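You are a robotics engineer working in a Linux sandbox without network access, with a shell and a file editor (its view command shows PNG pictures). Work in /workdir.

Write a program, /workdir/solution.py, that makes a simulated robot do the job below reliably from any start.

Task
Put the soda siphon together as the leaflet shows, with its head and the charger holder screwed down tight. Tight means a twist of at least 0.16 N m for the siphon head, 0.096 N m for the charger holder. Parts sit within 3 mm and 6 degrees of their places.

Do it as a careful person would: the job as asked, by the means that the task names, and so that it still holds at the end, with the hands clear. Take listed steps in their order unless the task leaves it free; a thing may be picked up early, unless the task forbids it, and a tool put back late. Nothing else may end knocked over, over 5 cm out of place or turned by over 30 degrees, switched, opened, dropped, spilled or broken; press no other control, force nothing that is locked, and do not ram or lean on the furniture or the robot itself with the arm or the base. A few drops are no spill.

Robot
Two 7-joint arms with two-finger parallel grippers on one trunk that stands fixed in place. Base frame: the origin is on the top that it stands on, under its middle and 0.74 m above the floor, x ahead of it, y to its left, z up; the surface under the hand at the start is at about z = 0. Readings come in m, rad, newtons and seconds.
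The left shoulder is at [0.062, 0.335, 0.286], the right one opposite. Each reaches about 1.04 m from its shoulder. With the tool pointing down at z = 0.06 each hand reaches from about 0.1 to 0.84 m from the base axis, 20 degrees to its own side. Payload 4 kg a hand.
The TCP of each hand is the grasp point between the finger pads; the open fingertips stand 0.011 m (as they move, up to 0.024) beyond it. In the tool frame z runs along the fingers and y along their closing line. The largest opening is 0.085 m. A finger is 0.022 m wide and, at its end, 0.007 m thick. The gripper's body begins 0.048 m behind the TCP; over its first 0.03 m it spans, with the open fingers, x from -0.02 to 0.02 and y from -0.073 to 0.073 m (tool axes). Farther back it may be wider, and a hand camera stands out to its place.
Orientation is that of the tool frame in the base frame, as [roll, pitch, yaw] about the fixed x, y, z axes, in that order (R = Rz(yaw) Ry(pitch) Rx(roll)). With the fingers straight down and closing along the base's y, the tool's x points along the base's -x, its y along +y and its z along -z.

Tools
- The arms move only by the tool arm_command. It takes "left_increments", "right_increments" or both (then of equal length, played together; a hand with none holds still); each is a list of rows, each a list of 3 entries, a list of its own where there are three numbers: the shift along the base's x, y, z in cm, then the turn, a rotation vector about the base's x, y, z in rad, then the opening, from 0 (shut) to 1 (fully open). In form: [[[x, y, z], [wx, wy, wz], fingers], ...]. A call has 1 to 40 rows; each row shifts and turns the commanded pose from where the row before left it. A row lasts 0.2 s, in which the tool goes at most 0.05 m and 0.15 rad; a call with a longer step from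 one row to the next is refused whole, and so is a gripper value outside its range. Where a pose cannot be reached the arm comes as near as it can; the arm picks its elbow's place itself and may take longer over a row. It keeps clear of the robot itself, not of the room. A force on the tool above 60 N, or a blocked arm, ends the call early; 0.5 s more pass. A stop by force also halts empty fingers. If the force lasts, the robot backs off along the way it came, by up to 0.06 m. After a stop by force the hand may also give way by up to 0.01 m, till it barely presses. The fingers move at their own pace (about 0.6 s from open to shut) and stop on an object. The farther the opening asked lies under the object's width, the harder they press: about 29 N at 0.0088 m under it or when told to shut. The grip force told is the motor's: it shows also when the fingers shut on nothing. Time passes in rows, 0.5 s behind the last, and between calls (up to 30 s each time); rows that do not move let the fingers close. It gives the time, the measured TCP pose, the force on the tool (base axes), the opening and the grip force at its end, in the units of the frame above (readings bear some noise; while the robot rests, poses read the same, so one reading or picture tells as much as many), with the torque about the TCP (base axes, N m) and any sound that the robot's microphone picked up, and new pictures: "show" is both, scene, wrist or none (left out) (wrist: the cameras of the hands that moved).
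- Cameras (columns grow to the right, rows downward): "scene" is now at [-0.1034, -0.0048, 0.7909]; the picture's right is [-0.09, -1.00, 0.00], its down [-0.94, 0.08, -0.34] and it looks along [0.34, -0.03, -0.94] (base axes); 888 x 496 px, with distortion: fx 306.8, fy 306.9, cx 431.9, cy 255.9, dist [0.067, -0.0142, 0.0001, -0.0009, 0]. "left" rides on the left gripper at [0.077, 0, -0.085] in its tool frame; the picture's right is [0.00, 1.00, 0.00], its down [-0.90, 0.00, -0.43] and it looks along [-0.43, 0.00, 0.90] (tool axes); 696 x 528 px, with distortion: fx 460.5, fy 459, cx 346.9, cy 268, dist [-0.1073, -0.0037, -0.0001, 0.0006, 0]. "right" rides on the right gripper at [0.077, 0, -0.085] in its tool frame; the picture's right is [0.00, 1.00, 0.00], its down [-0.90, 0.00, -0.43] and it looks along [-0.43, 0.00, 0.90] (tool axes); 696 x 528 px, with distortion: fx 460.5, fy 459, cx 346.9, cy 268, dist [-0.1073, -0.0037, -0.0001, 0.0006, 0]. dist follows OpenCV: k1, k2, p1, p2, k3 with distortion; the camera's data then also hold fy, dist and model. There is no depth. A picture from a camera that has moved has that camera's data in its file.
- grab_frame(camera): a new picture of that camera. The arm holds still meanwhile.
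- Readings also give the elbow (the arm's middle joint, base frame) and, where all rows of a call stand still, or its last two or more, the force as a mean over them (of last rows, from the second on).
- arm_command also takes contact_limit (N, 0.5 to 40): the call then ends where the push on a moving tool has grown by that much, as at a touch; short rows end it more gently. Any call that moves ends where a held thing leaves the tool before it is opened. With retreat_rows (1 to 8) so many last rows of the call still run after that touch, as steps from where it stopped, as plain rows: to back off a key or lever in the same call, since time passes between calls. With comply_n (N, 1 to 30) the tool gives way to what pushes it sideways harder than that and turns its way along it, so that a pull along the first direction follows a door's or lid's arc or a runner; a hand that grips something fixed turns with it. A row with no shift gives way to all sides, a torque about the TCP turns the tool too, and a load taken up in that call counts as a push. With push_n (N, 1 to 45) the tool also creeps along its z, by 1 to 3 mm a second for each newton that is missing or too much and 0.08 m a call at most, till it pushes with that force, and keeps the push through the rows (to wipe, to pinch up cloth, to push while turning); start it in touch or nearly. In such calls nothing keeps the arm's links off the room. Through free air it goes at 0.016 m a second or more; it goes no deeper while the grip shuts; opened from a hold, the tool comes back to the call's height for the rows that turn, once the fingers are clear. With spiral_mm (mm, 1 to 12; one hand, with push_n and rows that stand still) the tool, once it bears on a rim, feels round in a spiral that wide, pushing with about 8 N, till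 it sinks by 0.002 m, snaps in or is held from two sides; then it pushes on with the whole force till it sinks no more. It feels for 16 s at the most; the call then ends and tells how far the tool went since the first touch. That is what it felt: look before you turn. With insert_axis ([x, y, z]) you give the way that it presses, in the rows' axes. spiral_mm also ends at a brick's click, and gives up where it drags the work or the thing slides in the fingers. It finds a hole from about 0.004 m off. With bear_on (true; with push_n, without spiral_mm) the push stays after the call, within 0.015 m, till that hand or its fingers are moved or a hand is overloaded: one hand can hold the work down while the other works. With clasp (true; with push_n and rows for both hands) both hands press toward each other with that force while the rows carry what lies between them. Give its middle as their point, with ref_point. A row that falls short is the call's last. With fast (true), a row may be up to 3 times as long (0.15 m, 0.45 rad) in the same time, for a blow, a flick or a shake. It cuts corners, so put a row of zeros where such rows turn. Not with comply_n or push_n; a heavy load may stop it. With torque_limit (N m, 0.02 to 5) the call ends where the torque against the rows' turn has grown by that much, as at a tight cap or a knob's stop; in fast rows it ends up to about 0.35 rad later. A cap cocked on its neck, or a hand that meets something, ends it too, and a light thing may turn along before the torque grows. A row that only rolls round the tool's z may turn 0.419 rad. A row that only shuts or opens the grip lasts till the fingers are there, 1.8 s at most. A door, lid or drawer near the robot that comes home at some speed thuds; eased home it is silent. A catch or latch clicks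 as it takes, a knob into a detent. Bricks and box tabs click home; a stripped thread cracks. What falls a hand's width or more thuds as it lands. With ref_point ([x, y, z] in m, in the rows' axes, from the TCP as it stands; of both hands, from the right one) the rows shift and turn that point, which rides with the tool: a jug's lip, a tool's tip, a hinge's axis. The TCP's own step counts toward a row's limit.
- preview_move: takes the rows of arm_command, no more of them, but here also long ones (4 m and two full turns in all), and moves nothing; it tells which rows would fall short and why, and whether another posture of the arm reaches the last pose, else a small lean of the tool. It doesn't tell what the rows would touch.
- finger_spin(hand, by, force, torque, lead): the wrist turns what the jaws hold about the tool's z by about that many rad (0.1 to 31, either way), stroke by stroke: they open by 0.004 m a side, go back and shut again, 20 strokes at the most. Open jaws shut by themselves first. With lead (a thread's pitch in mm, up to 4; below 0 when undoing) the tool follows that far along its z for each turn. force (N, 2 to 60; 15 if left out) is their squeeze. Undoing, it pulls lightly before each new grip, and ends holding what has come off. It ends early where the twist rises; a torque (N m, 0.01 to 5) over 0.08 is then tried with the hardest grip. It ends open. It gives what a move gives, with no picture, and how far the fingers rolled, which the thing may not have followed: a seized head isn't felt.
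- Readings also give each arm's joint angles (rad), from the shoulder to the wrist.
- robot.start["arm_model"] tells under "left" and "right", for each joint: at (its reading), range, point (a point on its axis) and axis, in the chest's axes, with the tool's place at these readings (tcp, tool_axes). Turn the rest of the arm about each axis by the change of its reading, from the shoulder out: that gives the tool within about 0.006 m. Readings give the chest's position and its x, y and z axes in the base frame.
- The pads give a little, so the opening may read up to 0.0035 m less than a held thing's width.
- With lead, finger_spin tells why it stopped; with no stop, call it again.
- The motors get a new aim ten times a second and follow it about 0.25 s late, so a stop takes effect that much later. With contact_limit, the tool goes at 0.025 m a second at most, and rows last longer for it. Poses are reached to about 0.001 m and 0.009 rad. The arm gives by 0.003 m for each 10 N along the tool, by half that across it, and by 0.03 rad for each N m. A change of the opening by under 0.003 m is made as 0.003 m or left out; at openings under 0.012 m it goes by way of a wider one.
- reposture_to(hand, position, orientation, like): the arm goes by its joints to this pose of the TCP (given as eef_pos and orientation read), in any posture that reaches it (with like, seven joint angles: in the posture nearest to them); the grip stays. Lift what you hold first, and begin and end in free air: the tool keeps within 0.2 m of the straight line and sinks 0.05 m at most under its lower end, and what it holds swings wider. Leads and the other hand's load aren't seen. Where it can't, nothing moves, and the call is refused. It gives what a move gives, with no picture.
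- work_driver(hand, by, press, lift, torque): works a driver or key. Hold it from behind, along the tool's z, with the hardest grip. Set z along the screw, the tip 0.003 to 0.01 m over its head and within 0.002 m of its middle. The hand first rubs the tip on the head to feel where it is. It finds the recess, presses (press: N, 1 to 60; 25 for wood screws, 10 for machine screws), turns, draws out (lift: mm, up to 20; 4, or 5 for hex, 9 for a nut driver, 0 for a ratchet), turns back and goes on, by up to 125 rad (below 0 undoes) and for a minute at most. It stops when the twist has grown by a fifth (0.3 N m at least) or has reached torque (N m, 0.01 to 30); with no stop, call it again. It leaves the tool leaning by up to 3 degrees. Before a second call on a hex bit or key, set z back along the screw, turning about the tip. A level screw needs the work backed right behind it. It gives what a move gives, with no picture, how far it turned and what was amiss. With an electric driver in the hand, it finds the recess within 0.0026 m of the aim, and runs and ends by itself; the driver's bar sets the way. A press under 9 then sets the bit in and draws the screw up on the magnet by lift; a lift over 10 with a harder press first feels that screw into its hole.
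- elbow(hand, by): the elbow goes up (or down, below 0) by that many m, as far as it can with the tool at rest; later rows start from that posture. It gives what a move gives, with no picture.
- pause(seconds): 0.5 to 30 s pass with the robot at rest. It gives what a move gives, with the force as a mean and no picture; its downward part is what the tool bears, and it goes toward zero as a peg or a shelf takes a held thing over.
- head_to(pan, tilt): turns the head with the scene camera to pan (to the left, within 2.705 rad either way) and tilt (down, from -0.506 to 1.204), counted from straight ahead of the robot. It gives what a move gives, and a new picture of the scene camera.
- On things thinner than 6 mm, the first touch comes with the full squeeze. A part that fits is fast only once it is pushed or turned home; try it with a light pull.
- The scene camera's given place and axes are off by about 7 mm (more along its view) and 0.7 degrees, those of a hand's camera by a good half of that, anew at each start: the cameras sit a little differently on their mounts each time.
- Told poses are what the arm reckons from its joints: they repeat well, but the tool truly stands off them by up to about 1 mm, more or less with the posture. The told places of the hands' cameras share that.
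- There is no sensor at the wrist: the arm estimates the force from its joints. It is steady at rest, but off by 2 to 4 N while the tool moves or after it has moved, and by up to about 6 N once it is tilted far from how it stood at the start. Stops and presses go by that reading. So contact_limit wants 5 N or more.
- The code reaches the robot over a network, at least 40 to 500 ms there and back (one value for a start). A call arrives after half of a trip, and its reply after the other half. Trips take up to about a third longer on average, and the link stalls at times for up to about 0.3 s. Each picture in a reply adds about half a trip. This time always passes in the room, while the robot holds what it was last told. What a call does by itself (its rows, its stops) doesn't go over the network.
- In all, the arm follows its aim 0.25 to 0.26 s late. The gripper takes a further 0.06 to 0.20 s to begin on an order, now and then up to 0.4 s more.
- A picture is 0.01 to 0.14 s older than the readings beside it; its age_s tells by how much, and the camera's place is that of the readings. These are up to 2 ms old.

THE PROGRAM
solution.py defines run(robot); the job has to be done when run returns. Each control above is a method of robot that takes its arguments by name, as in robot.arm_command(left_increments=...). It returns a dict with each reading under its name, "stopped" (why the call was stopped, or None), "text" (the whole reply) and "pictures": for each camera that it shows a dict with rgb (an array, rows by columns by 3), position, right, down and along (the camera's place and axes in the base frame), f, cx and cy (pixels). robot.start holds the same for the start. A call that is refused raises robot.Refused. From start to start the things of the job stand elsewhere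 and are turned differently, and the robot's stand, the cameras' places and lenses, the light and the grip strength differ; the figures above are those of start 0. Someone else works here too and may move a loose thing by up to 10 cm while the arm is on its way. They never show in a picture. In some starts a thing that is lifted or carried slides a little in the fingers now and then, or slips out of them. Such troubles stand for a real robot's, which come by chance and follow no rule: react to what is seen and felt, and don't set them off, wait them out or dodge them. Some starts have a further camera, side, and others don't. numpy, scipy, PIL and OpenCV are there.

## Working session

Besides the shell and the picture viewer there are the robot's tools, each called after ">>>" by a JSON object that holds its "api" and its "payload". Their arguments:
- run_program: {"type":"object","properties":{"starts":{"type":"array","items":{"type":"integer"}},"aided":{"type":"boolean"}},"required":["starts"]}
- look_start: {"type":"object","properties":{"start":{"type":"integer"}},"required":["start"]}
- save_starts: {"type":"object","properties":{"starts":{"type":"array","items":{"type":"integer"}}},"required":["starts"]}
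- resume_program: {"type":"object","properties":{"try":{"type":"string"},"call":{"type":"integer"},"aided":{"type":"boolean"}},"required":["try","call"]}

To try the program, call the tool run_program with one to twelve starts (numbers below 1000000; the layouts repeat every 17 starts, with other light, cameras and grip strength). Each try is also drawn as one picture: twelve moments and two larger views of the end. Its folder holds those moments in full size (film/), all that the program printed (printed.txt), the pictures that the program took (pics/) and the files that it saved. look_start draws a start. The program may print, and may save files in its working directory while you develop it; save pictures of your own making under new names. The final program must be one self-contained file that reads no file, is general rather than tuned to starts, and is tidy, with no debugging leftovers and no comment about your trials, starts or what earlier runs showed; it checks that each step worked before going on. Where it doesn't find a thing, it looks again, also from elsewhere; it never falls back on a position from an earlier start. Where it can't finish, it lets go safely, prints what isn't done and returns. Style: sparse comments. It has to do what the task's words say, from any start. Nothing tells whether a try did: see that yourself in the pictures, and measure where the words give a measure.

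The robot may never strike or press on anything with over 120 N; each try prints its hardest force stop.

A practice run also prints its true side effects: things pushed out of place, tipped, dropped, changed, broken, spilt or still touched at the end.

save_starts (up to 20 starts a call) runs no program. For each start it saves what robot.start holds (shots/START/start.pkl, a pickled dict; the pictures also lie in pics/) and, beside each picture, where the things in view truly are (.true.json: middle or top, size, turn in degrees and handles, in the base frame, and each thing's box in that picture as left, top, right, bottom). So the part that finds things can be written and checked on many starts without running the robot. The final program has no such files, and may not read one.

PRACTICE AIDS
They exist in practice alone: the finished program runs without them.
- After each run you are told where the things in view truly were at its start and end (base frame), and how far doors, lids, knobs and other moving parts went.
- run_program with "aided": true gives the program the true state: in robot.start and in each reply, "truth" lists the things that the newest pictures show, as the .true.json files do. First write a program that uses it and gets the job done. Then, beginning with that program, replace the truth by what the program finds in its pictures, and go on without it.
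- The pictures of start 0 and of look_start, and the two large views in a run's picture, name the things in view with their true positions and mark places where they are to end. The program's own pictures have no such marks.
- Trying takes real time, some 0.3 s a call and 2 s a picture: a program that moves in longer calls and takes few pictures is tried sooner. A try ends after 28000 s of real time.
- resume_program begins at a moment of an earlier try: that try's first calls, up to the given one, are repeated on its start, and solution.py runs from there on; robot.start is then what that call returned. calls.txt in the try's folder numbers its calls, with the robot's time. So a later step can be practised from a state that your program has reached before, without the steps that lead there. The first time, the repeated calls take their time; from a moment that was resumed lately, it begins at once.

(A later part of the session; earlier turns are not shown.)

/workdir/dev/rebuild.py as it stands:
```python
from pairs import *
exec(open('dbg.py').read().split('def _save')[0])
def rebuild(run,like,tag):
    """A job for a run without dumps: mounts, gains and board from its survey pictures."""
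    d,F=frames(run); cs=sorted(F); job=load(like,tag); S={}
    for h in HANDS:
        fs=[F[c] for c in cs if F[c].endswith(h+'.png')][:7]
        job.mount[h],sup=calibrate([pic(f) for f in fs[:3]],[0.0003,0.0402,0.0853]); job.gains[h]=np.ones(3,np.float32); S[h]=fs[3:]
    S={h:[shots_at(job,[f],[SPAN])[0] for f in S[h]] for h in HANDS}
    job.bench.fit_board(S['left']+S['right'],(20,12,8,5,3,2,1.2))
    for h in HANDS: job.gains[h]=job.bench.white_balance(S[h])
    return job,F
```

```bash
cd /workdir && sed -n '915,1275p' solution.py
```

```text
    'blue': (200, 245, 0.28, 2, 0.15, 2), 'green': (72, 195, 0.06, 0.4, 0.1, 2), 'white': (-99, 399, -1, 0.15, 0.5, 2),
    'steel': (-99, 399, -1, 0.22, 0.15, 2), 'dark': (-99, 399, -1, 0.25, -1, 0.55),
}
BOARD_TINT = np.array([0.86, 1.0, 0.88])
SEARCH_ORDER = (BOTTLE, HEAD, TUBE, SEAL, CHARGER, COLLAR, SLEEVE, HOLDER)


def colour_map(shot, colour):
    if colour not in shot.cache:
        hsv = cv2.cvtColor(shot.rgb * shot.gains / 255, cv2.COLOR_RGB2HSV)
        hsv[..., 0] = (hsv[..., 0] + 60) % 360 - 60
        low, high = np.reshape(COLOURS[colour], (3, 2)).T
        if colour in ('orange', 'blue'):
            pale = np.maximum(hsv[..., 2:] - 0.8, 0)
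            low, high = low - pale * [40, 0.3, 0], high + pale * [40, 0, 0]
        inside = np.clip(np.minimum(hsv - low, high - hsv) / [8, 0.1, 0.2] + 0.5, 0, 1).prod(axis=2)
        glare = shot.rgb[..., 1] > 238
        if colour in ('white', 'steel', 'dark'):
            inside *= 1 - 0.8 * colour_map(shot, 'green') * ~glare
        if colour == 'brass':
            inside = np.maximum(inside, 0.5 * glare)
        shot.cache[colour] = inside.astype(np.float32)
    return shot.cache[colour]


def colour_match(shot, kind, pose, others=Shape()):
    points, normals, colours = kind.skin
    points = pose.map(points)
    seen = (unit(shot.eye.p - points) * (normals @ pose.R.T)).sum(axis=1) > 0.3
    seen[seen] = shot.shows(points[seen], others + kind.shape.at(pose))
    shares = [sample(colour_map(shot, colour), shot.project(points[seen & (colours == colour)])).mean()
              for colour in set(colours) if (seen & (colours == colour)).sum() > max(5, 0.08 * seen.sum())]
    return float(np.mean(shares)) if shares else 0.0


def colour_step(shot, kind, pose, others):
    """How sharply the part's colour ends at its outline."""
    _, uv, normals, _ = shot.outline(kind.shape.at(pose), pose.map(kind.body.middle), others)
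    if len(uv) < 6:
        return 0.0
    inner, outer = (sample(colour_map(shot, kind.colour), uv + side * normals) for side in (-2.5, 2.5))
    return float(np.abs(inner - outer).mean())


def standing_out(shot):
    """How much each pixel differs from the surface around it."""
    if 'out' not in shot.cache:
        small = cv2.resize(shot.rgb, None, fx=0.25, fy=0.25, interpolation=cv2.INTER_AREA).astype(np.uint8)
        ground = cv2.resize(cv2.medianBlur(small, 31), tuple(shot.size)).astype(np.float32)
        shot.cache['out'] = np.tanh(np.abs(np.log((shot.rgb + 20) / (ground + 20))).max(axis=2) / 0.3)
    return shot.cache['out']


def find_board(shot):
    """The work board's pose from a picture that shows most of it. It is greener than the rest of the room."""
    grid = lattice(EAST, NORTH, 0.9, 0.004) + BOARD_TOP * UP
    side = round(np.sqrt(len(grid)))
    rgb, seen = sample(shot.rgb, shot.project(grid).reshape(side, side, 2)) + 10, shot.shows(grid).reshape(side, side)
    green = np.log(rgb[..., 1] / rgb[..., 0])
    vote = ((green > np.median(green[seen]) + 0.07) - 0.35) * seen
    score = cv2.blur(vote, tuple(np.round(2 * BOARD.half[[1, 0]] / 0.004).astype(int)))
    return Pose(grid[score.argmax()] * [1, 1, 0], np.eye(3)) if score.max() > 0.15 else None


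class Bench:
    """What is known of the work place: the loose parts, those on the bottle (in its frame), and where lost ones were."""

    def __init__(self, board, frame):
        self.board, self.frame, self.leaflet = board, frame, CORNER
        self.loose, self.mounted, self.lost, self.lead = {}, {}, {}, {}
        self.mirages = {kind: [] for kind in KINDS}

    def pose(self, kind):
        return self.loose[BOTTLE] @ self.mounted[kind] if kind in self.mounted else self.loose[kind]

    def remove(self, kind):
        pose = self.pose(kind)
        (self.mounted if kind in self.mounted else self.loose).pop(kind)
        return pose

    def shape(self, kind):
        return sum((part.shape.at(pose) for part, pose in self.mounted.items() if kind is BOTTLE), kind.shape)

    def floor(self):
        return Shape(TABLE, (BOARD, self.board))

    def surrounds(self):
        return self.frame + (WALLS + self.leaflet).at(self.board)

    def fixtures(self):
        return self.surrounds() + STANDS.at(self.board)

    def things(self, *without):
        kinds = [*self.loose, *(self.mounted if BOTTLE in self.loose and BOTTLE not in without else ())]
        return sum((kind.shape.at(self.pose(kind)) for kind in kinds if kind not in without), Shape())

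    def clutter(self, *without):
        return self.fixtures() + self.things(*without)

    def obstacles(self, *without):
        """The clutter, and all the space in which a lost bottle may be standing."""
        if BOTTLE not in self.lost:
            return self.clutter(*without)
        height = max([BOTTLE.height] + [pose.p[2] + kind.height for kind, pose in self.mounted.items()])
        foot = self.lost[BOTTLE] * [1000, 1000, 0]
        return self.clutter(*without) + Shape(rod(foot, foot + 1000 * (height + BOARD_TOP) * UP, 130))

    def room(self):
        return self.floor() + self.obstacles()

    def off_board(self, points):
        return box_distance(np.abs(self.board.unmap(points)[..., :2]) - BOARD.half[:2])

    def level(self, points):
        return BOARD_TOP * (self.off_board(points) < 0)

    def on_edge(self, kind, pose):
        off = self.off_board(pose.map(kind.hull))
        return off.min() < 0.003 and off.max() > -0.003

    def fit_rim(self, corners, pose, shots, reaches):
        """Slides and turns a four-cornered thing on the table till its rim lies on edges."""
        rim = Shape(Wire(np.stack([corners, np.roll(corners, 1, axis=0)], axis=1)))
        return fit(rim, pose, np.zeros(3), shots, lambda p: np.r_[p.p[2], p.axis[:2]] / 1e-5, self.frame, reaches, 0.001)

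    def fit_board(self, shots, reaches):
        x, y = BOARD.half[:2]
        found = self.fit_rim(np.array([(x, y, 0), (-x, y, 0), (-x, -y, 0), (x, -y, 0)]) + BOARD_TOP * UP, self.board, shots, reaches)
        if found.support > 0.15:
            self.board = found.pose

    def find_leaflet(self, shot):
        """Finds the leaflet by its pale left margin. Till then, the whole corner where it stands is kept clear of."""
        margin, others = np.linspace(*LEAFLET_CORNERS[:2], 40), self.frame + self.things()

        def paleness(pose):
            inner, outer = (sample(shot.rgb, shot.project(pose.map(margin + y * NORTH)))[:, 2] + 10 for y in (-0.005, 0.007))
            seen = shot.shows(pose.map(margin), others)
            return np.clip(np.log(inner / outer) / 0.08, -1, 1)[seen].sum() / max(seen.sum(), 25)
        rough = max((self.board @ ORIGIN.shifted([0.18, y, 0]) for y in np.arange(-0.45, -0.22, 0.003)), key=paleness)
        found = self.fit_rim(LEAFLET_CORNERS, rough, [shot], (12, 8, 5, 3, 2, 1.2))
        if found.support > 0.5 and paleness(found.pose) > 0.7:
            self.leaflet = LEAFLET.at(self.board.inv() @ found.pose)

    def white_balance(self, shots):
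        points = self.board.map(lattice(0.14 * EAST, 0.38 * NORTH, 1, 0.05) + BOARD_TOP * UP)
        seen = [(shot, points[shot.shows(points, self.frame)]) for shot in shots]
        rgb = np.vstack([BOARD_TINT] + [sample(shot.rgb, shot.project(part)) for shot, part in seen if len(part)])
        return np.clip(BOARD_TINT / np.median(rgb / np.maximum(rgb[:, 1:2], 1), axis=0), 0.8, 1.25).astype(np.float32)

    def settled(self, kind, pose):
        """The pose that a part sinks to where it lies across the board's edge."""
        for _ in range(3):
            middle, points = pose.map(kind.body.middle), pose.map(kind.hull)
            arm = points - middle
            best = linprog([1, 0, 0], np.c_[-np.ones(len(arm)), -arm[:, 1], arm[:, 0]], points[:, 2] - self.level(points),
                           bounds=[(None, None), (-0.15, 0.15), (-0.15, 0.15)]).x
            pose = nudged(pose, middle, np.r_[0, 0, best, 0])
        return pose

    def resting(self, kind, pose):
        """A prior for the fit: the part touches the table or the board and is inclined as it is now."""
        floor, rise, edge = self.floor(), pose.axis[2], self.on_edge(kind, pose)
        if pose.map(kind.hull)[:, 2].min() > 0.03:
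            return near(pose, kind.body.middle, 0.003, 0.1)

        def prior(p):
            points = p.map(kind.hull)
            touch = floor.distance(points[points[:, 2] < 0.03 + points[:, 2].min()], 1.0).min() / 0.0008
            if abs(rise) < 0.7:
                return np.r_[touch, (p.axis[2] - rise) / (0.25 if edge else 0.05)]
            return np.r_[touch, p.axis[:2] / (0.25 if edge else 0.03 if kind is TUBE else 0.006)]
        return prior

    def refit(self, kind, pose, shots, reaches=(6, 4, 3, 2, 1.2, 1.2)):
        others = self.clutter(kind)
        found = fit(self.shape(kind), pose, kind.body.middle, shots, self.resting(kind, pose), others, reaches, 0.0006)
        found.colour = max(colour_match(shot, kind, found.pose, others) for shot in shots)
        if kind is CHARGER:
            # Its polished rim mirrors the table and gives poor edges.
            found.support += 0.5 * max(0, *(colour_step(shot, kind, found.pose, others) - 0.5 for shot in shots))
        sunk, back = -self.floor().distance(found.pose.map(kind.hull)).min(), unit(shots[0].eye.p - found.pose.p)
        found.pose = found.pose.shifted(np.clip(sunk, 0, 0.004) * back / max(back[2], 0.5))
        return found

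    def lookalikes(self, kind, pose):
        """A rough pose, and the ways of lying that look like it."""
        middle, starts = pose.map(kind.body.middle), [pose]
        if kind in (HOLDER, SLEEVE, CHARGER) and abs(pose.axis[2]) < 0.7:
            starts.append(self.settled(kind, pose.turned(turn(np.pi * UP), middle)))
        if kind is HEAD:
            starts += [pose.turned(turn(roll * pose.axis), middle) for roll in (-0.35, 0.35, np.pi - 0.7, np.pi, np.pi + 0.7)]
            nod = np.sign(pose.axis[2] + NOD / 2) * NOD * np.cross(UP, pose.axis)
            starts += [start.turned(turn(nod), middle) for start in starts[:3]]
        if self.on_edge(kind, pose):
            starts += [self.settled(kind, start) for start in starts[:2]]
        if kind.ring:
            starts += [Pose(middle - kind.body.middle, np.eye(3)).turned(turn(0.3 * heading(a)), middle) for a in np.arange(4) * np.pi / 2]
        return starts

    def resolve(self, kind, poses, shots, lead=0.0):
        """Fits a loose part from rough poses. `lead` is how much better they have fitted so far than the part end for end."""
        fits = [self.refit(kind, start, shots) for pose in poses for start in self.lookalikes(kind, pose)]
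        axes = np.array([found.pose.axis for found in fits])
        askew = np.abs(axes[:, 2:] - [R[2, 2] for R in kind.reclining]).min(axis=1).clip(0, 0.15) * (not self.on_edge(kind, poses[0]))
        merits = [found.merit for found in fits] + lead * (axes @ poses[0].axis > 0) - askew
        best = fits[merits.argmax()]
        rivals = merits[axes @ best.pose.axis < 0]
        best.lead = min(merits.max() - rivals.max(), 0.12) if len(rivals) else 0.0
        return best

    def track(self, kind, shot, earlier=()):
        """Follows a loose part from its last known pose. Returns how far it has moved, or None if it isn't there."""
        pose = self.loose[kind]
        middle = pose.map(kind.body.middle)
        slides = lattice(EAST, NORTH, 0.008, max(2 * shot.pixel_size(middle), 0.0005))
        slid = slide_search([shot], self.shape(kind), pose, kind.body.middle, slides, self.clutter(kind))[1]
        found = self.resolve(kind, [pose, slid], [shot], self.lead[kind])
        if not self.credible(kind, found, 0.3, faint=True):
            return None
        self.lead[kind] = found.lead
        moved = np.linalg.norm(found.pose.map(kind.body.middle) - middle)
        if earlier and moved < 0.005:
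            both = self.refit(kind, found.pose, [shot, *earlier], (3, 2, 1.2, 1.2))
            found = both if both.support > found.support - 0.08 else found
        self.loose[kind] = found.pose
        return moved

    def locate(self, shots, cover=Shape()):
        """Fits the bottle with all that is on it to close pictures, and shifts the second to agree with the first."""
        before, shape, others, top = self.loose[BOTTLE], self.shape(BOTTLE), self.clutter(BOTTLE) + cover, BOTTLE.height * UP
        expected = before.map(top) * [1, 1, 0] + top + self.level(before.p) * UP

        def standing(pose):
            return np.r_[(pose.map(top) - expected) / [0.004, 0.004, 0.0005], pose.axis[:2] / 0.004]
        slid = slide_search(shots[:1], shape, before, top, lattice(EAST, NORTH, 0.007, 0.0005), others, blur=1.2)[1]
        found = max((fit(shape, start, top, shots[:1], standing, others) for start in (before, slid)), key=lambda found: found.support)
        if len(shots) > 1:
            start = found.pose if found.support > 0.3 else before
            register(shots[1], shape.at(start), start.map(top), others)
            found = fit(shape, start, top, shots, standing, others, (3, 2, 1.2, 1.2), np.array([1e-6, 0.002]))
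            shots[1].centre = shots[1].centre + (found.slip[1] if found.seen else 0)
        if found.support > 0.3:
            self.loose[BOTTLE] = found.pose
        return found.support > 0.3

    def inspect(self, kind, shots, starts=None, play=0.001, tilt=0.02, cover=Shape()):
        """Fits a part that is on the bottle, from the likeliest of some poses in the bottle's frame."""
        others, top = self.clutter(kind) + cover, kind.height * UP
        starts = [self.loose[BOTTLE] @ start for start in starts or [self.mounted[kind]]]
        if len(starts) > 5:
            starts.sort(key=lambda start: -slide_search(shots, kind.shape, start, top, np.zeros((1, 3)), others, 4, 2.5)[0])
        fits = [fit(kind.shape, start, top, shots, near(start, top, [play, play, 0.003], [tilt, tilt, 0.2]), others, play=1e-5)
                for start in starts[:5]]
        return max(fits, key=lambda found: found.support)

    def find_spout(self, shot):
        """Notes which way the head on the bottle is turned, from the edges of its spout and lever."""
        pose = self.pose(HEAD)
        prongs, others = Shape(*HEAD.shape.pieces[1:]), self.clutter(HEAD) + Shape(HEAD.body).at(pose)

        def score(spin):
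            _, uv, normals, _ = shot.outline(prongs.at(pose.rolled(spin)), pose.p, others, 3)
            return len(uv) * edge_match(shot, uv[None], normals, 1.2)[0] if len(uv) > 3 else 0.0
        self.mounted[HEAD] = self.mounted[HEAD].rolled(max(np.arange(72) * np.pi / 36, key=score))

    def presence(self, kind, found, shots):
        """How sure it is that a part on the bottle is there: its edges and colour show, and the edges behind it don't."""
        part, behind, showing = kind.shape.at(found.pose), self.things(kind), [np.zeros(1)]
        for shot in shots:
            points, uv, normals, _ = shot.outline(behind, found.pose.map(kind.height * UP), pixels=3)
            hidden = part.hides(shot.eye.p, points)
            if hidden.any():
                offset, strength = shot.edges(uv[hidden], normals[hidden], 1.5)
                showing.append(strength * np.exp(-0.35 * offset ** 2))
        colour = max(colour_match(shot, kind, found.pose, behind) for shot in shots)
        return found.support + 0.3 * colour - np.concatenate(showing).mean()

    def seeds(self, shot, kind):
        """Pixels where the part's colour stands out over the open table."""
        width, height = shot.size
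        uv = np.dstack(np.meshgrid(np.arange(4, width, 8), np.arange(4, height, 8))).astype(float)
        points = shot.on_level(uv.reshape(-1, 2), 0.1 if kind in (BOTTLE, TUBE) else 0.02)
        free = (points[:, 0] > -0.15) & (np.abs(points[:, 1]) < 0.85) & shot.shows(points, self.clutter(kind), border=0)
        mask = cv2.resize(free.reshape(uv.shape[:2]).astype(np.float32), (width, height))
        pixels = np.clip(0.6 * kind.radius * shot.focal[0] / shot.eye.p[2], 2, 30)
        heat = cv2.GaussianBlur(colour_map(shot, kind.colour) * standing_out(shot) * mask, (0, 0), pixels)
        found = []
        while len(found) < 5 and heat.max() > 0.05:
            found.append(np.unravel_index(heat.argmax(), heat.shape)[::-1])
            cv2.circle(heat, tuple(map(int, found[-1])), int(3.5 * pixels), 0, -1)
        return np.array(found, float)

    def guesses(self, shot, kind, seed):
        """Resting poses near a seed, each slid over the table to where its outline fits best."""
        others = self.clutter(kind)
        marked = kind.skin[0][kind.skin[2] == kind.colour].mean(axis=0)
        leaning = [turn(0.17 * heading(a)) for a in np.arange(4) * np.pi / 2 if kind is BOTTLE]
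        for R in kind.rests + leaning:
            pose = Pose([0, 0, -(kind.hull @ R.T)[:, 2].min()], R)
            spot = shot.on_level(seed, pose.map(marked)[2] + BOARD_TOP / 2)[0]
            pose = pose.shifted((spot - pose.map(marked)) * [1, 1, 0])
            middle = pose.map(kind.body.middle)
            slides = lattice(EAST, NORTH, 0.016 + 0.45 * kind.body.bound, max(2.5 * shot.pixel_size(middle), 0.001))
            slides[:, 2] = self.level(middle + slides) - self.level(middle)
            yield slide_search([shot], self.shape(kind), pose.shifted(self.level(middle) * UP), kind.body.middle, slides, others)

    def candidates(self, kind, shot):
        for seed in self.seeds(shot, kind):
            ranked = sorted(self.guesses(shot, kind, seed), key=lambda guess: -guess[0])
            tried = [self.refit(kind, pose, [shot]) for score, pose in ranked[:4] if score > 0.1]
            best = max(tried, key=lambda found: found.merit, default=None)
            if best and best.support > 0.3 and best.colour > (0.1 if best.support > 0.55 else 0.3):
                yield best.pose

    def credible(self, kind, found, seen, faint):
        stands = Shape(*[stand for part, stand in STAND_OF.items() if part is not kind or found.pose.axis[2] < 0.9])
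        hull, others = found.pose.map(kind.hull), self.things(kind) + stands.at(self.board)
        clear = others.distance(hull).min() > -0.005 and self.surrounds().distance(hull).min() > (-0.02 if found.support > 0.6 else -0.005)
        alike = found.support > 0.48 and found.colour > (0.15 if found.support > 0.64 else 0.4)
        shadowed = faint and kind.colour == 'dark' and found.support > 0.3 and found.colour > 0.8
        return clear and (alike or shadowed) and found.seen > seen * (0.7 if kind is TUBE else 1)

    def deceptive(self, kind, pose):
        """Whether close looks have failed twice to bear out a part in this place."""
        return sum(np.linalg.norm(pose.map(kind.body.middle) - place) < 0.02 for place in self.mirages[kind]) > 1

    def spot(self, kinds, shots, seen=0.7, faint=False):
        """Searches pictures for parts, and notes those that all the pictures bear out."""
        for kind in sorted(kinds, key=SEARCH_ORDER.index):
            best, tried = None, []
            for pose in (pose for shot in shots for pose in self.candidates(kind, shot)):
                if self.deceptive(kind, pose) or any(np.linalg.norm(pose.p - place) < 0.002 for place in tried):
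                    continue
                tried.append(pose.p)
                found = self.resolve(kind, [pose], shots)
                if self.credible(kind, found, seen, faint) and (best is None or found.merit > best.merit):
                    best = found
                    if best.merit > 0.88:
                        break
            if best:
                self.loose[kind], self.lead[kind] = best.pose, best.lead
                self.lost.pop(kind, None)

    def review(self, shot):
        """Gives up the loose parts that are not where a picture should show them, so that they hide nothing."""
        for kind in [kind for kind in self.loose if kind is not BOTTLE]:
            found = self.refit(kind, self.loose[kind], [shot])
            if found.seen > 0.7 and not self.credible(kind, found, 0.7, faint=True):
                self.lost[kind] = self.remove(kind).p

    def lose(self, kind, shots=()):
        """Gives up a part's pose. Unless the pictures show the part anew, that place is noted as a mirage."""
        pose = self.remove(kind)
        self.lost[kind] = pose.p
        self.spot([kind], shots)
        if kind in self.lost:
            self.mirages[kind].append(pose.map(kind.body.middle))


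# ---------------------------------------------------------------- grasps
```

```bash
cd /workdir && sed -n '1388,1570p;1868,1900p;2160,2235p' solution.py; echo ------; cat dev/t49.py | head -60; echo -----; cat dev/off.py | head -80
```

```text
Held = namedtuple('Held', 'kind grasp pose')


class Worker:
    """Looks at parts, picks them up and puts them down."""

    def __init__(self, robot):
        self.body = Body(robot)
        self.bench = None
        self.mount = {hand: MOUNT for hand in HANDS}
        self.gains = {}
        self.held = {}
        self.stood = {}
        self.failed = []

    def picture(self, camera):
        return self.body.robot.grab_frame(camera=camera)['pictures'][camera]

    def shot(self, camera):
        body, picture = self.body, self.picture(camera)
        eye, screen, tool = told_eye(picture), Shape(), None
        if camera in HANDS:
            tool = eye @ MOUNT.inv()
            eye = tool @ self.mount[camera]
        for hand in HANDS:
            screen += body.screen(hand) + finger_screen(body.opening(hand)).at(tool if hand == camera else body.pose(hand))
        shot = Shot(picture, eye, screen, tool)
        shot.gains = self.gains.get(camera, shot.gains)
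        return shot

    def park(self, hand):
        """Parks an arm; if its way is barred, the other one goes first."""
        body, room = self.body, self.bench.room()
        try:
            body.travel(hand, body.parked(hand), room)
        except Blocked:
            for arm in (OTHER[hand], hand):
                body.travel(arm, body.parked(arm), room)

    def move(self, hand, goal, **options):
        stopped = self.body.line(hand, goal, **options)
        if stopped:
            raise Setback(f'the {hand} hand stopped: {stopped}')

    def penalty(self, hand, tool):
        return sum(1.5 for other, pose in self.failed
                   if hand == other and np.linalg.norm(rotvec(tool.R @ pose.R.T)) < 0.5 and np.linalg.norm(tool.p - pose.p) < 0.06)

    def go(self, plan, alone=True):
        """Travels to where a plan begins. A pose that can't be reached is avoided from then on."""
        try:
            if alone:
                self.park(OTHER[plan.hand])
            self.body.travel(plan.hand, plan.posture, self.bench.room())
        except Setback:
            self.failed.append((plan.hand, plan.way[0]))
            raise

    def free_hands(self):
        return [hand for hand in HANDS if hand not in self.held]

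    def hand_with(self, kind):
        return next((hand for hand, held in self.held.items() if held.kind is kind), None)

    def viewpoints(self, point, distance, slants, hands, room, blind, dislike):
        """Plans that bring a hand's camera to look at a point."""
        plans = []
        for slant in slants:
            for bearing in np.arange(12) * np.pi / 6 if slant else [0]:
                back = np.cos(slant) * UP + np.sin(slant) * heading(bearing)
                if blind.hides(point + distance * back, (point + 0.15 * distance * back)[None])[0]:
                    continue
                eyes = [Pose(point + distance * back, frame_about(-back, heading(bearing + roll)) @ turn([-0.1, 0, 0]))
                        for roll in np.arange(8) * np.pi / 4]
                tools = [eye @ MOUNT.inv() for eye in eyes]
                for tool, gap in zip(tools, clearance(room, tools, hand_balls(SPAN)).min(axis=1)):
                    cost = 2 * abs(slant - slants[0]) + 1.5 * (1 + tool.axis[2]) + dislike(back)
                    plans += [Plan(cost + self.penalty(hand, tool), hand, [tool]) for hand in hands if gap > 0.03]
        return plans

    def view(self, point, hands, slants=(0, 0.3, 0.6), distance=0.4, dislike=lambda back: 0):
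        """Brings one of the hands to look at a point, and returns that hand."""
        room = self.bench.room()
        plan = self.body.choose(self.viewpoints(point, distance, slants, hands, room, self.bench.fixtures(), dislike), room)
        if plan is None:
            raise Setback('no place to look from')
        self.go(plan)
        self.open_wide(plan.hand)
        return plan.hand

    def open_wide(self, hand):
        if self.body.asked[hand] < SPAN:
            self.body.grip(hand, SPAN)

    def calibrate(self, hand):
        pictures, openings = [], []
        for opening in (0.0, 0.04, SPAN):
            openings.append(self.body.grip(hand, opening))
            pictures.append(self.picture(hand))
        mount, support = calibrate(pictures, openings)
        if support > 0.55:
            self.mount[hand] = mount
        return support > 0.55

    def survey(self):
        """Finds the board, calibrates the hands' cameras over it, and looks the table over."""
        for pan in (None, 0.0, 0.4, -0.4):
            if pan is not None:
                self.body.call('head_to', pan=pan, tilt=1.2)
            shot = self.shot('scene')
            board = find_board(shot)
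            if board:
                break
        else:
            raise Setback('the work board is not in sight')
        self.bench = bench = Bench(board, self.body.frame)
        bench.fit_board([shot], (8, 5, 3, 2))
        shots = {hand: [] for hand in HANDS}
        for hand, side in (('left', 1), ('right', -1)):
            for x, y in ((0.0, 0.1), (-0.02, 0.33), (-0.18, 0.3), (-0.18, 0.08)):
                self.view(bench.board.map([x, side * y, 0]), [hand])
                if self.mount[hand] is not MOUNT or self.calibrate(hand):
                    shots[hand].append(self.shot(hand))
            if not shots[hand]:
                raise Setback(f'the {hand} camera does not show the fingers')
        bench.fit_board(shots['left'] + shots['right'], (20, 12, 8, 5, 3, 2, 1.2))
        for hand in HANDS:
            self.gains[hand] = bench.white_balance(shots[hand])
            for shot in shots[hand]:
                shot.gains = self.gains[hand]
        bench.spot(KINDS, shots['left'] + shots['right'])

    def missing(self):
        known = (*self.bench.loose, *self.bench.mounted, *(held.kind for held in self.held.values()))
        return [kind for kind in KINDS if kind not in known]

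    def look_at_leaflet(self):
        with suppress(Setback):
            hand = self.view(self.bench.board.map([0.17, -0.125, 0.12]), self.free_hands(), (0.7, 0.5), dislike=lambda back: 8 * back[0])
            self.bench.find_leaflet(self.shot(hand))

    def find(self, kind):
        """Looks for a missing part from more and more places, beginning where it was last."""
        bench, last = self.bench, self.bench.lost.get(kind)
        places = [bench.board.map([x, y, 0]) for y in np.arange(-0.5, 0.51, 0.2) for x in (0.32, 0.15, -0.05, -0.25)]
        if last is not None:
            places = [last * [1, 1, 0]] + sorted(places, key=lambda place: np.linalg.norm(place - last))
        for slants, seen, faint in (((0, 0.3, 0.6), 0.7, False), ((0.6, 0.3), 0.45, False), ((0.3, 0, 0.6), 0.7, True)):
            for i, place in enumerate(places):
                if kind not in self.missing():
                    return
                if i == 1 and bench.leaflet is CORNER:
                    self.look_at_leaflet()
                with suppress(Setback):
                    shot = self.shot(self.view(place, self.free_hands(), slants))
                    bench.review(shot)
                    bench.spot(self.missing(), [shot], seen, faint)
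        if kind in self.missing():
            passed_over, bench.mirages[kind] = len(bench.mirages[kind]) > 1, []
            raise (Setback if passed_over else Lost)(f'the {kind.name} is not to be found')

    def doubt(self, kind):
        """Has a loose part searched for afresh."""
        if kind in self.bench.loose:
            self.bench.lose(kind)

    def forget(self, kind, shot):
        self.bench.lose(kind, [shot])
        raise Setback(f'the {kind.name} is not where it was')

    def look_at(self, kind, hand, earlier):
        """A new look at a part on the table or on the bottle."""
        bench, shot = self.bench, self.shot(hand)
        if kind in bench.mounted or kind is BOTTLE and bench.mounted:
            if not bench.locate([shot]):
                self.forget(BOTTLE, shot)
        elif bench.track(kind, shot, earlier) is None:
            self.forget(kind, shot)
        earlier.append(shot)

    def grasp_plans(self, kind, options, hands):
        pose = self.bench.pose(kind)


class Misplaced(Setback):
    """A part is on the bottle, but not in its place."""


def upright(height, like):
    """A pose on the bottle's axis, turned about it like another."""
    return Pose(height * UP, np.eye(3)).spun_like(like)


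class Job(Worker):
    def __init__(self, robot):
        super().__init__(robot)
        self.seated, self.done, self.tries = set(), set(), Counter()
        self.bearable = BEARABLE

    def awkwardness(self, spots):
        """How badly a place suits two hands working on the bottle."""
        return 12 * np.maximum(np.linalg.norm((spots[..., :2] - WORK_SPOT) * [1, 0.7], axis=-1) - 0.03, 0)

    def ready_bottle(self):
        """Sees to it that the bottle stands squarely where both hands can work on it."""
        bench = self.bench
        self.find(BOTTLE)
        if BOTTLE in bench.loose:
            pose = bench.loose[BOTTLE]
            square = pose.axis[2] > 0.999 and abs(bench.off_board(pose.p)) > BOTTLE.radius - 0.004
            if square and self.awkwardness(pose.p) < self.bearable:
                return
            self.pick(BOTTLE)
        self.put_down(self.hand_with(BOTTLE), self.awkwardness)
        self.bearable = max(BEARABLE, self.awkwardness(bench.loose[BOTTLE].p) + 0.3)
    def look_over(self, kind):
        """Checks a part on the bottle from two sides."""
        self.seated.discard(kind)
        top = self.bench.loose[BOTTLE].map(PLACES[kind].rim * UP)
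        shots = [self.shot(self.view(top, [hand], (1.0, 0.8, 0.6), 0.28)) for hand in HANDS]
        if not self.verify(kind, shots):
            self.forget(kind, shots[-1])

    def fit_part(self, kind):
        bench = self.bench
        for hand in [hand for hand, held in self.held.items() if held.kind not in (kind, BOTTLE)]:
            self.put_down(hand)
        self.ready_bottle()
        if kind in bench.mounted and kind not in self.seated:
            with suppress(Misplaced):
                self.look_over(kind)
        if kind not in self.seated:
            self.find(kind)
            self.seat(kind, self.hand_with(kind) or self.pick(kind))
        if PLACES[kind].twist:
            self.screw(kind)
        self.done.add(kind)

    def recover(self):
        """Opens a hand that has lost its part. A part lost over the bottle is looked for there first."""
        bench = self.bench
        for hand, (kind, _, held) in list(self.held.items()):
            if not self.gripping(hand):
                lost = (self.body.pose(hand) @ held).p
                if BOTTLE in bench.loose and np.linalg.norm((lost - bench.loose[BOTTLE].p)[:2]) < 0.03:
                    self.leave_on_bottle(hand)
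                else:
                    bench.lost[kind] = self.let_go(hand).p

    def persist(self, step, *arguments, patience=20):
        """Does a step, and after a setback does it again."""
        while True:
            try:
                return step(*arguments)
            except (Setback, self.body.robot.Refused) as trouble:
                patience -= 10 if isinstance(trouble, Lost) else 1
                self.recover()
                if patience <= 0:
                    raise

    def assemble(self):
        self.persist(self.survey, patience=3)
        for kind in self.missing():
            with suppress(Setback):
                self.find(kind)
        for kind in PLACES:
            self.persist(self.fit_part, kind)

    def withdraw(self):
        """Puts down what is still held and takes both hands away."""
        body, refusals = self.body, (Setback, self.body.robot.Refused)
        for hand in list(self.held):
            with suppress(*refusals):
                self.put_down(hand)
            if hand in self.held:
                body.line(hand, body.aim[hand].shifted(-body.aim[hand].p[2] * UP), step=0.01, contact_limit=6)
                self.let_go(hand)
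        for hand in HANDS * bool(self.bench):
            with suppress(*refusals):
                self.persist(self.park, hand, patience=3)


def run(robot):
    job = Job(robot)
    try:
        job.assemble()
    except Exception as trouble:
        print(f'Stopped: {trouble}.')
    job.withdraw()
    left = [kind.name for kind in PLACES if kind not in job.done]
    print(f'Not done: {", ".join(left)}.' if left else 'The siphon is put together, with head and charger holder tight.')
------
from rebuild import *
job,F=rebuild('043_start231','032_start146','seal'); B=job.bench
B.loose.pop(HEAD,None); B.loose[BOTTLE].p[:2]=0.305,0.067
R=turn((np.radians(-14)+np.pi/2)*UP)@HOLDER.lying[0]; q=Pose([0,0,0],R); B.loose[HOLDER]=q.shifted([0.161,-0.077,0.018]-q.map(HOLDER.body.middle))
s=shots_at(job,[F[317]],[SPAN])[0]; B.review(s); B.spot(job.missing(),[s])
print({k.name:p.map(k.body.middle).round(3).tolist() for k,p in B.loose.items()})
p=job.plan_pick(HEAD); print(p.hand,p.cost,np.degrees(p.grasp.lean),p.grasp.placeable)
-----
import os; os.environ['OMP_NUM_THREADS']=os.environ['OPENBLAS_NUM_THREADS']='1'
import pickle,glob,time,json,sys
from sol import *
np.set_printoptions(precision=3,suppress=True,linewidth=170)
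K={k.name:k for k in KINDS}
class Mock:
    class Refused(Exception): pass
    def __init__(self,start):
        self.start=start; self.r={k:v for k,v in self.start.items() if k not in('pictures','arm_model')}; self.r['stopped']=None
        self.arm={h:Arm(self.start,h) for h in HANDS}; self.n=0
    def set(self,h,q):
        p=self.arm[h].pose(q); self.r[h+'_joint angles']=list(q); self.r[h+'_eef_pos']=list(p.p); self.r[h+'_orientation']=list(Rotation.from_matrix(p.R).as_euler('xyz'))
    def reposture_to(self,hand,position,orientation,like):
        self.r['clock']+=1+np.abs(np.array(like)-self.r[hand+'_joint angles']).max()*1.5; self.n+=1
        self.set(hand,np.array(like)); return dict(self.r)
    def arm_command(self,**k):
        for h in HANDS:
            for sh,w,g in k.get(h+'_increments',()):
                q=np.array(self.r[h+'_joint angles']); p=self.arm[h].pose(q)
                self.set(h,self.arm[h].settle(q[None],Pose(p.p+np.array(sh)/100,turn(w)@p.R))[0][0]); self.r[h+'_opening']=g*SPAN
        return dict(self.r)
def load(run,tag,blind=True):
    l,m,b,mo,g,aim,asked,st=pickle.load(open(glob.glob(f'/workdir/runs/{run}*/state_{tag}.pkl')[0],'rb'))
    job=Job(Mock(st)); job.bench=Bench(Pose(*b),job.body.frame)
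    job.bench.loose={K[k]:Pose(*v) for k,v in l.items()}; job.bench.mounted={K[k]:Pose(*v) for k,v in m.items()}
    job.bench.lead={k:0.05 for k in KINDS}; job.mount={h:Pose(*v) for h,v in mo.items()}; job.gains=g; job.seated=set(job.bench.mounted); job.done=set(job.seated)
    for h in HANDS: job.body.robot.set(h,job.body.parked(h))
    job.body.reading.update(job.body.robot.r); job.body.aim={h:job.body.pose(h) for h in HANDS}
    if blind:
        job.look_at=lambda *a:None; job.shot=lambda *a:None; job.check_hold=lambda *a:True; job.gripping=lambda h:True
        job.squeeze=lambda plan:job.body.grip(plan.hand,plan.grasp.width)
    return job
def pic(path):
    d=json.load(open(path[:-4]+'.json')); d['rgb']=cv2.imread(path)[...,::-1].copy(); return d
```

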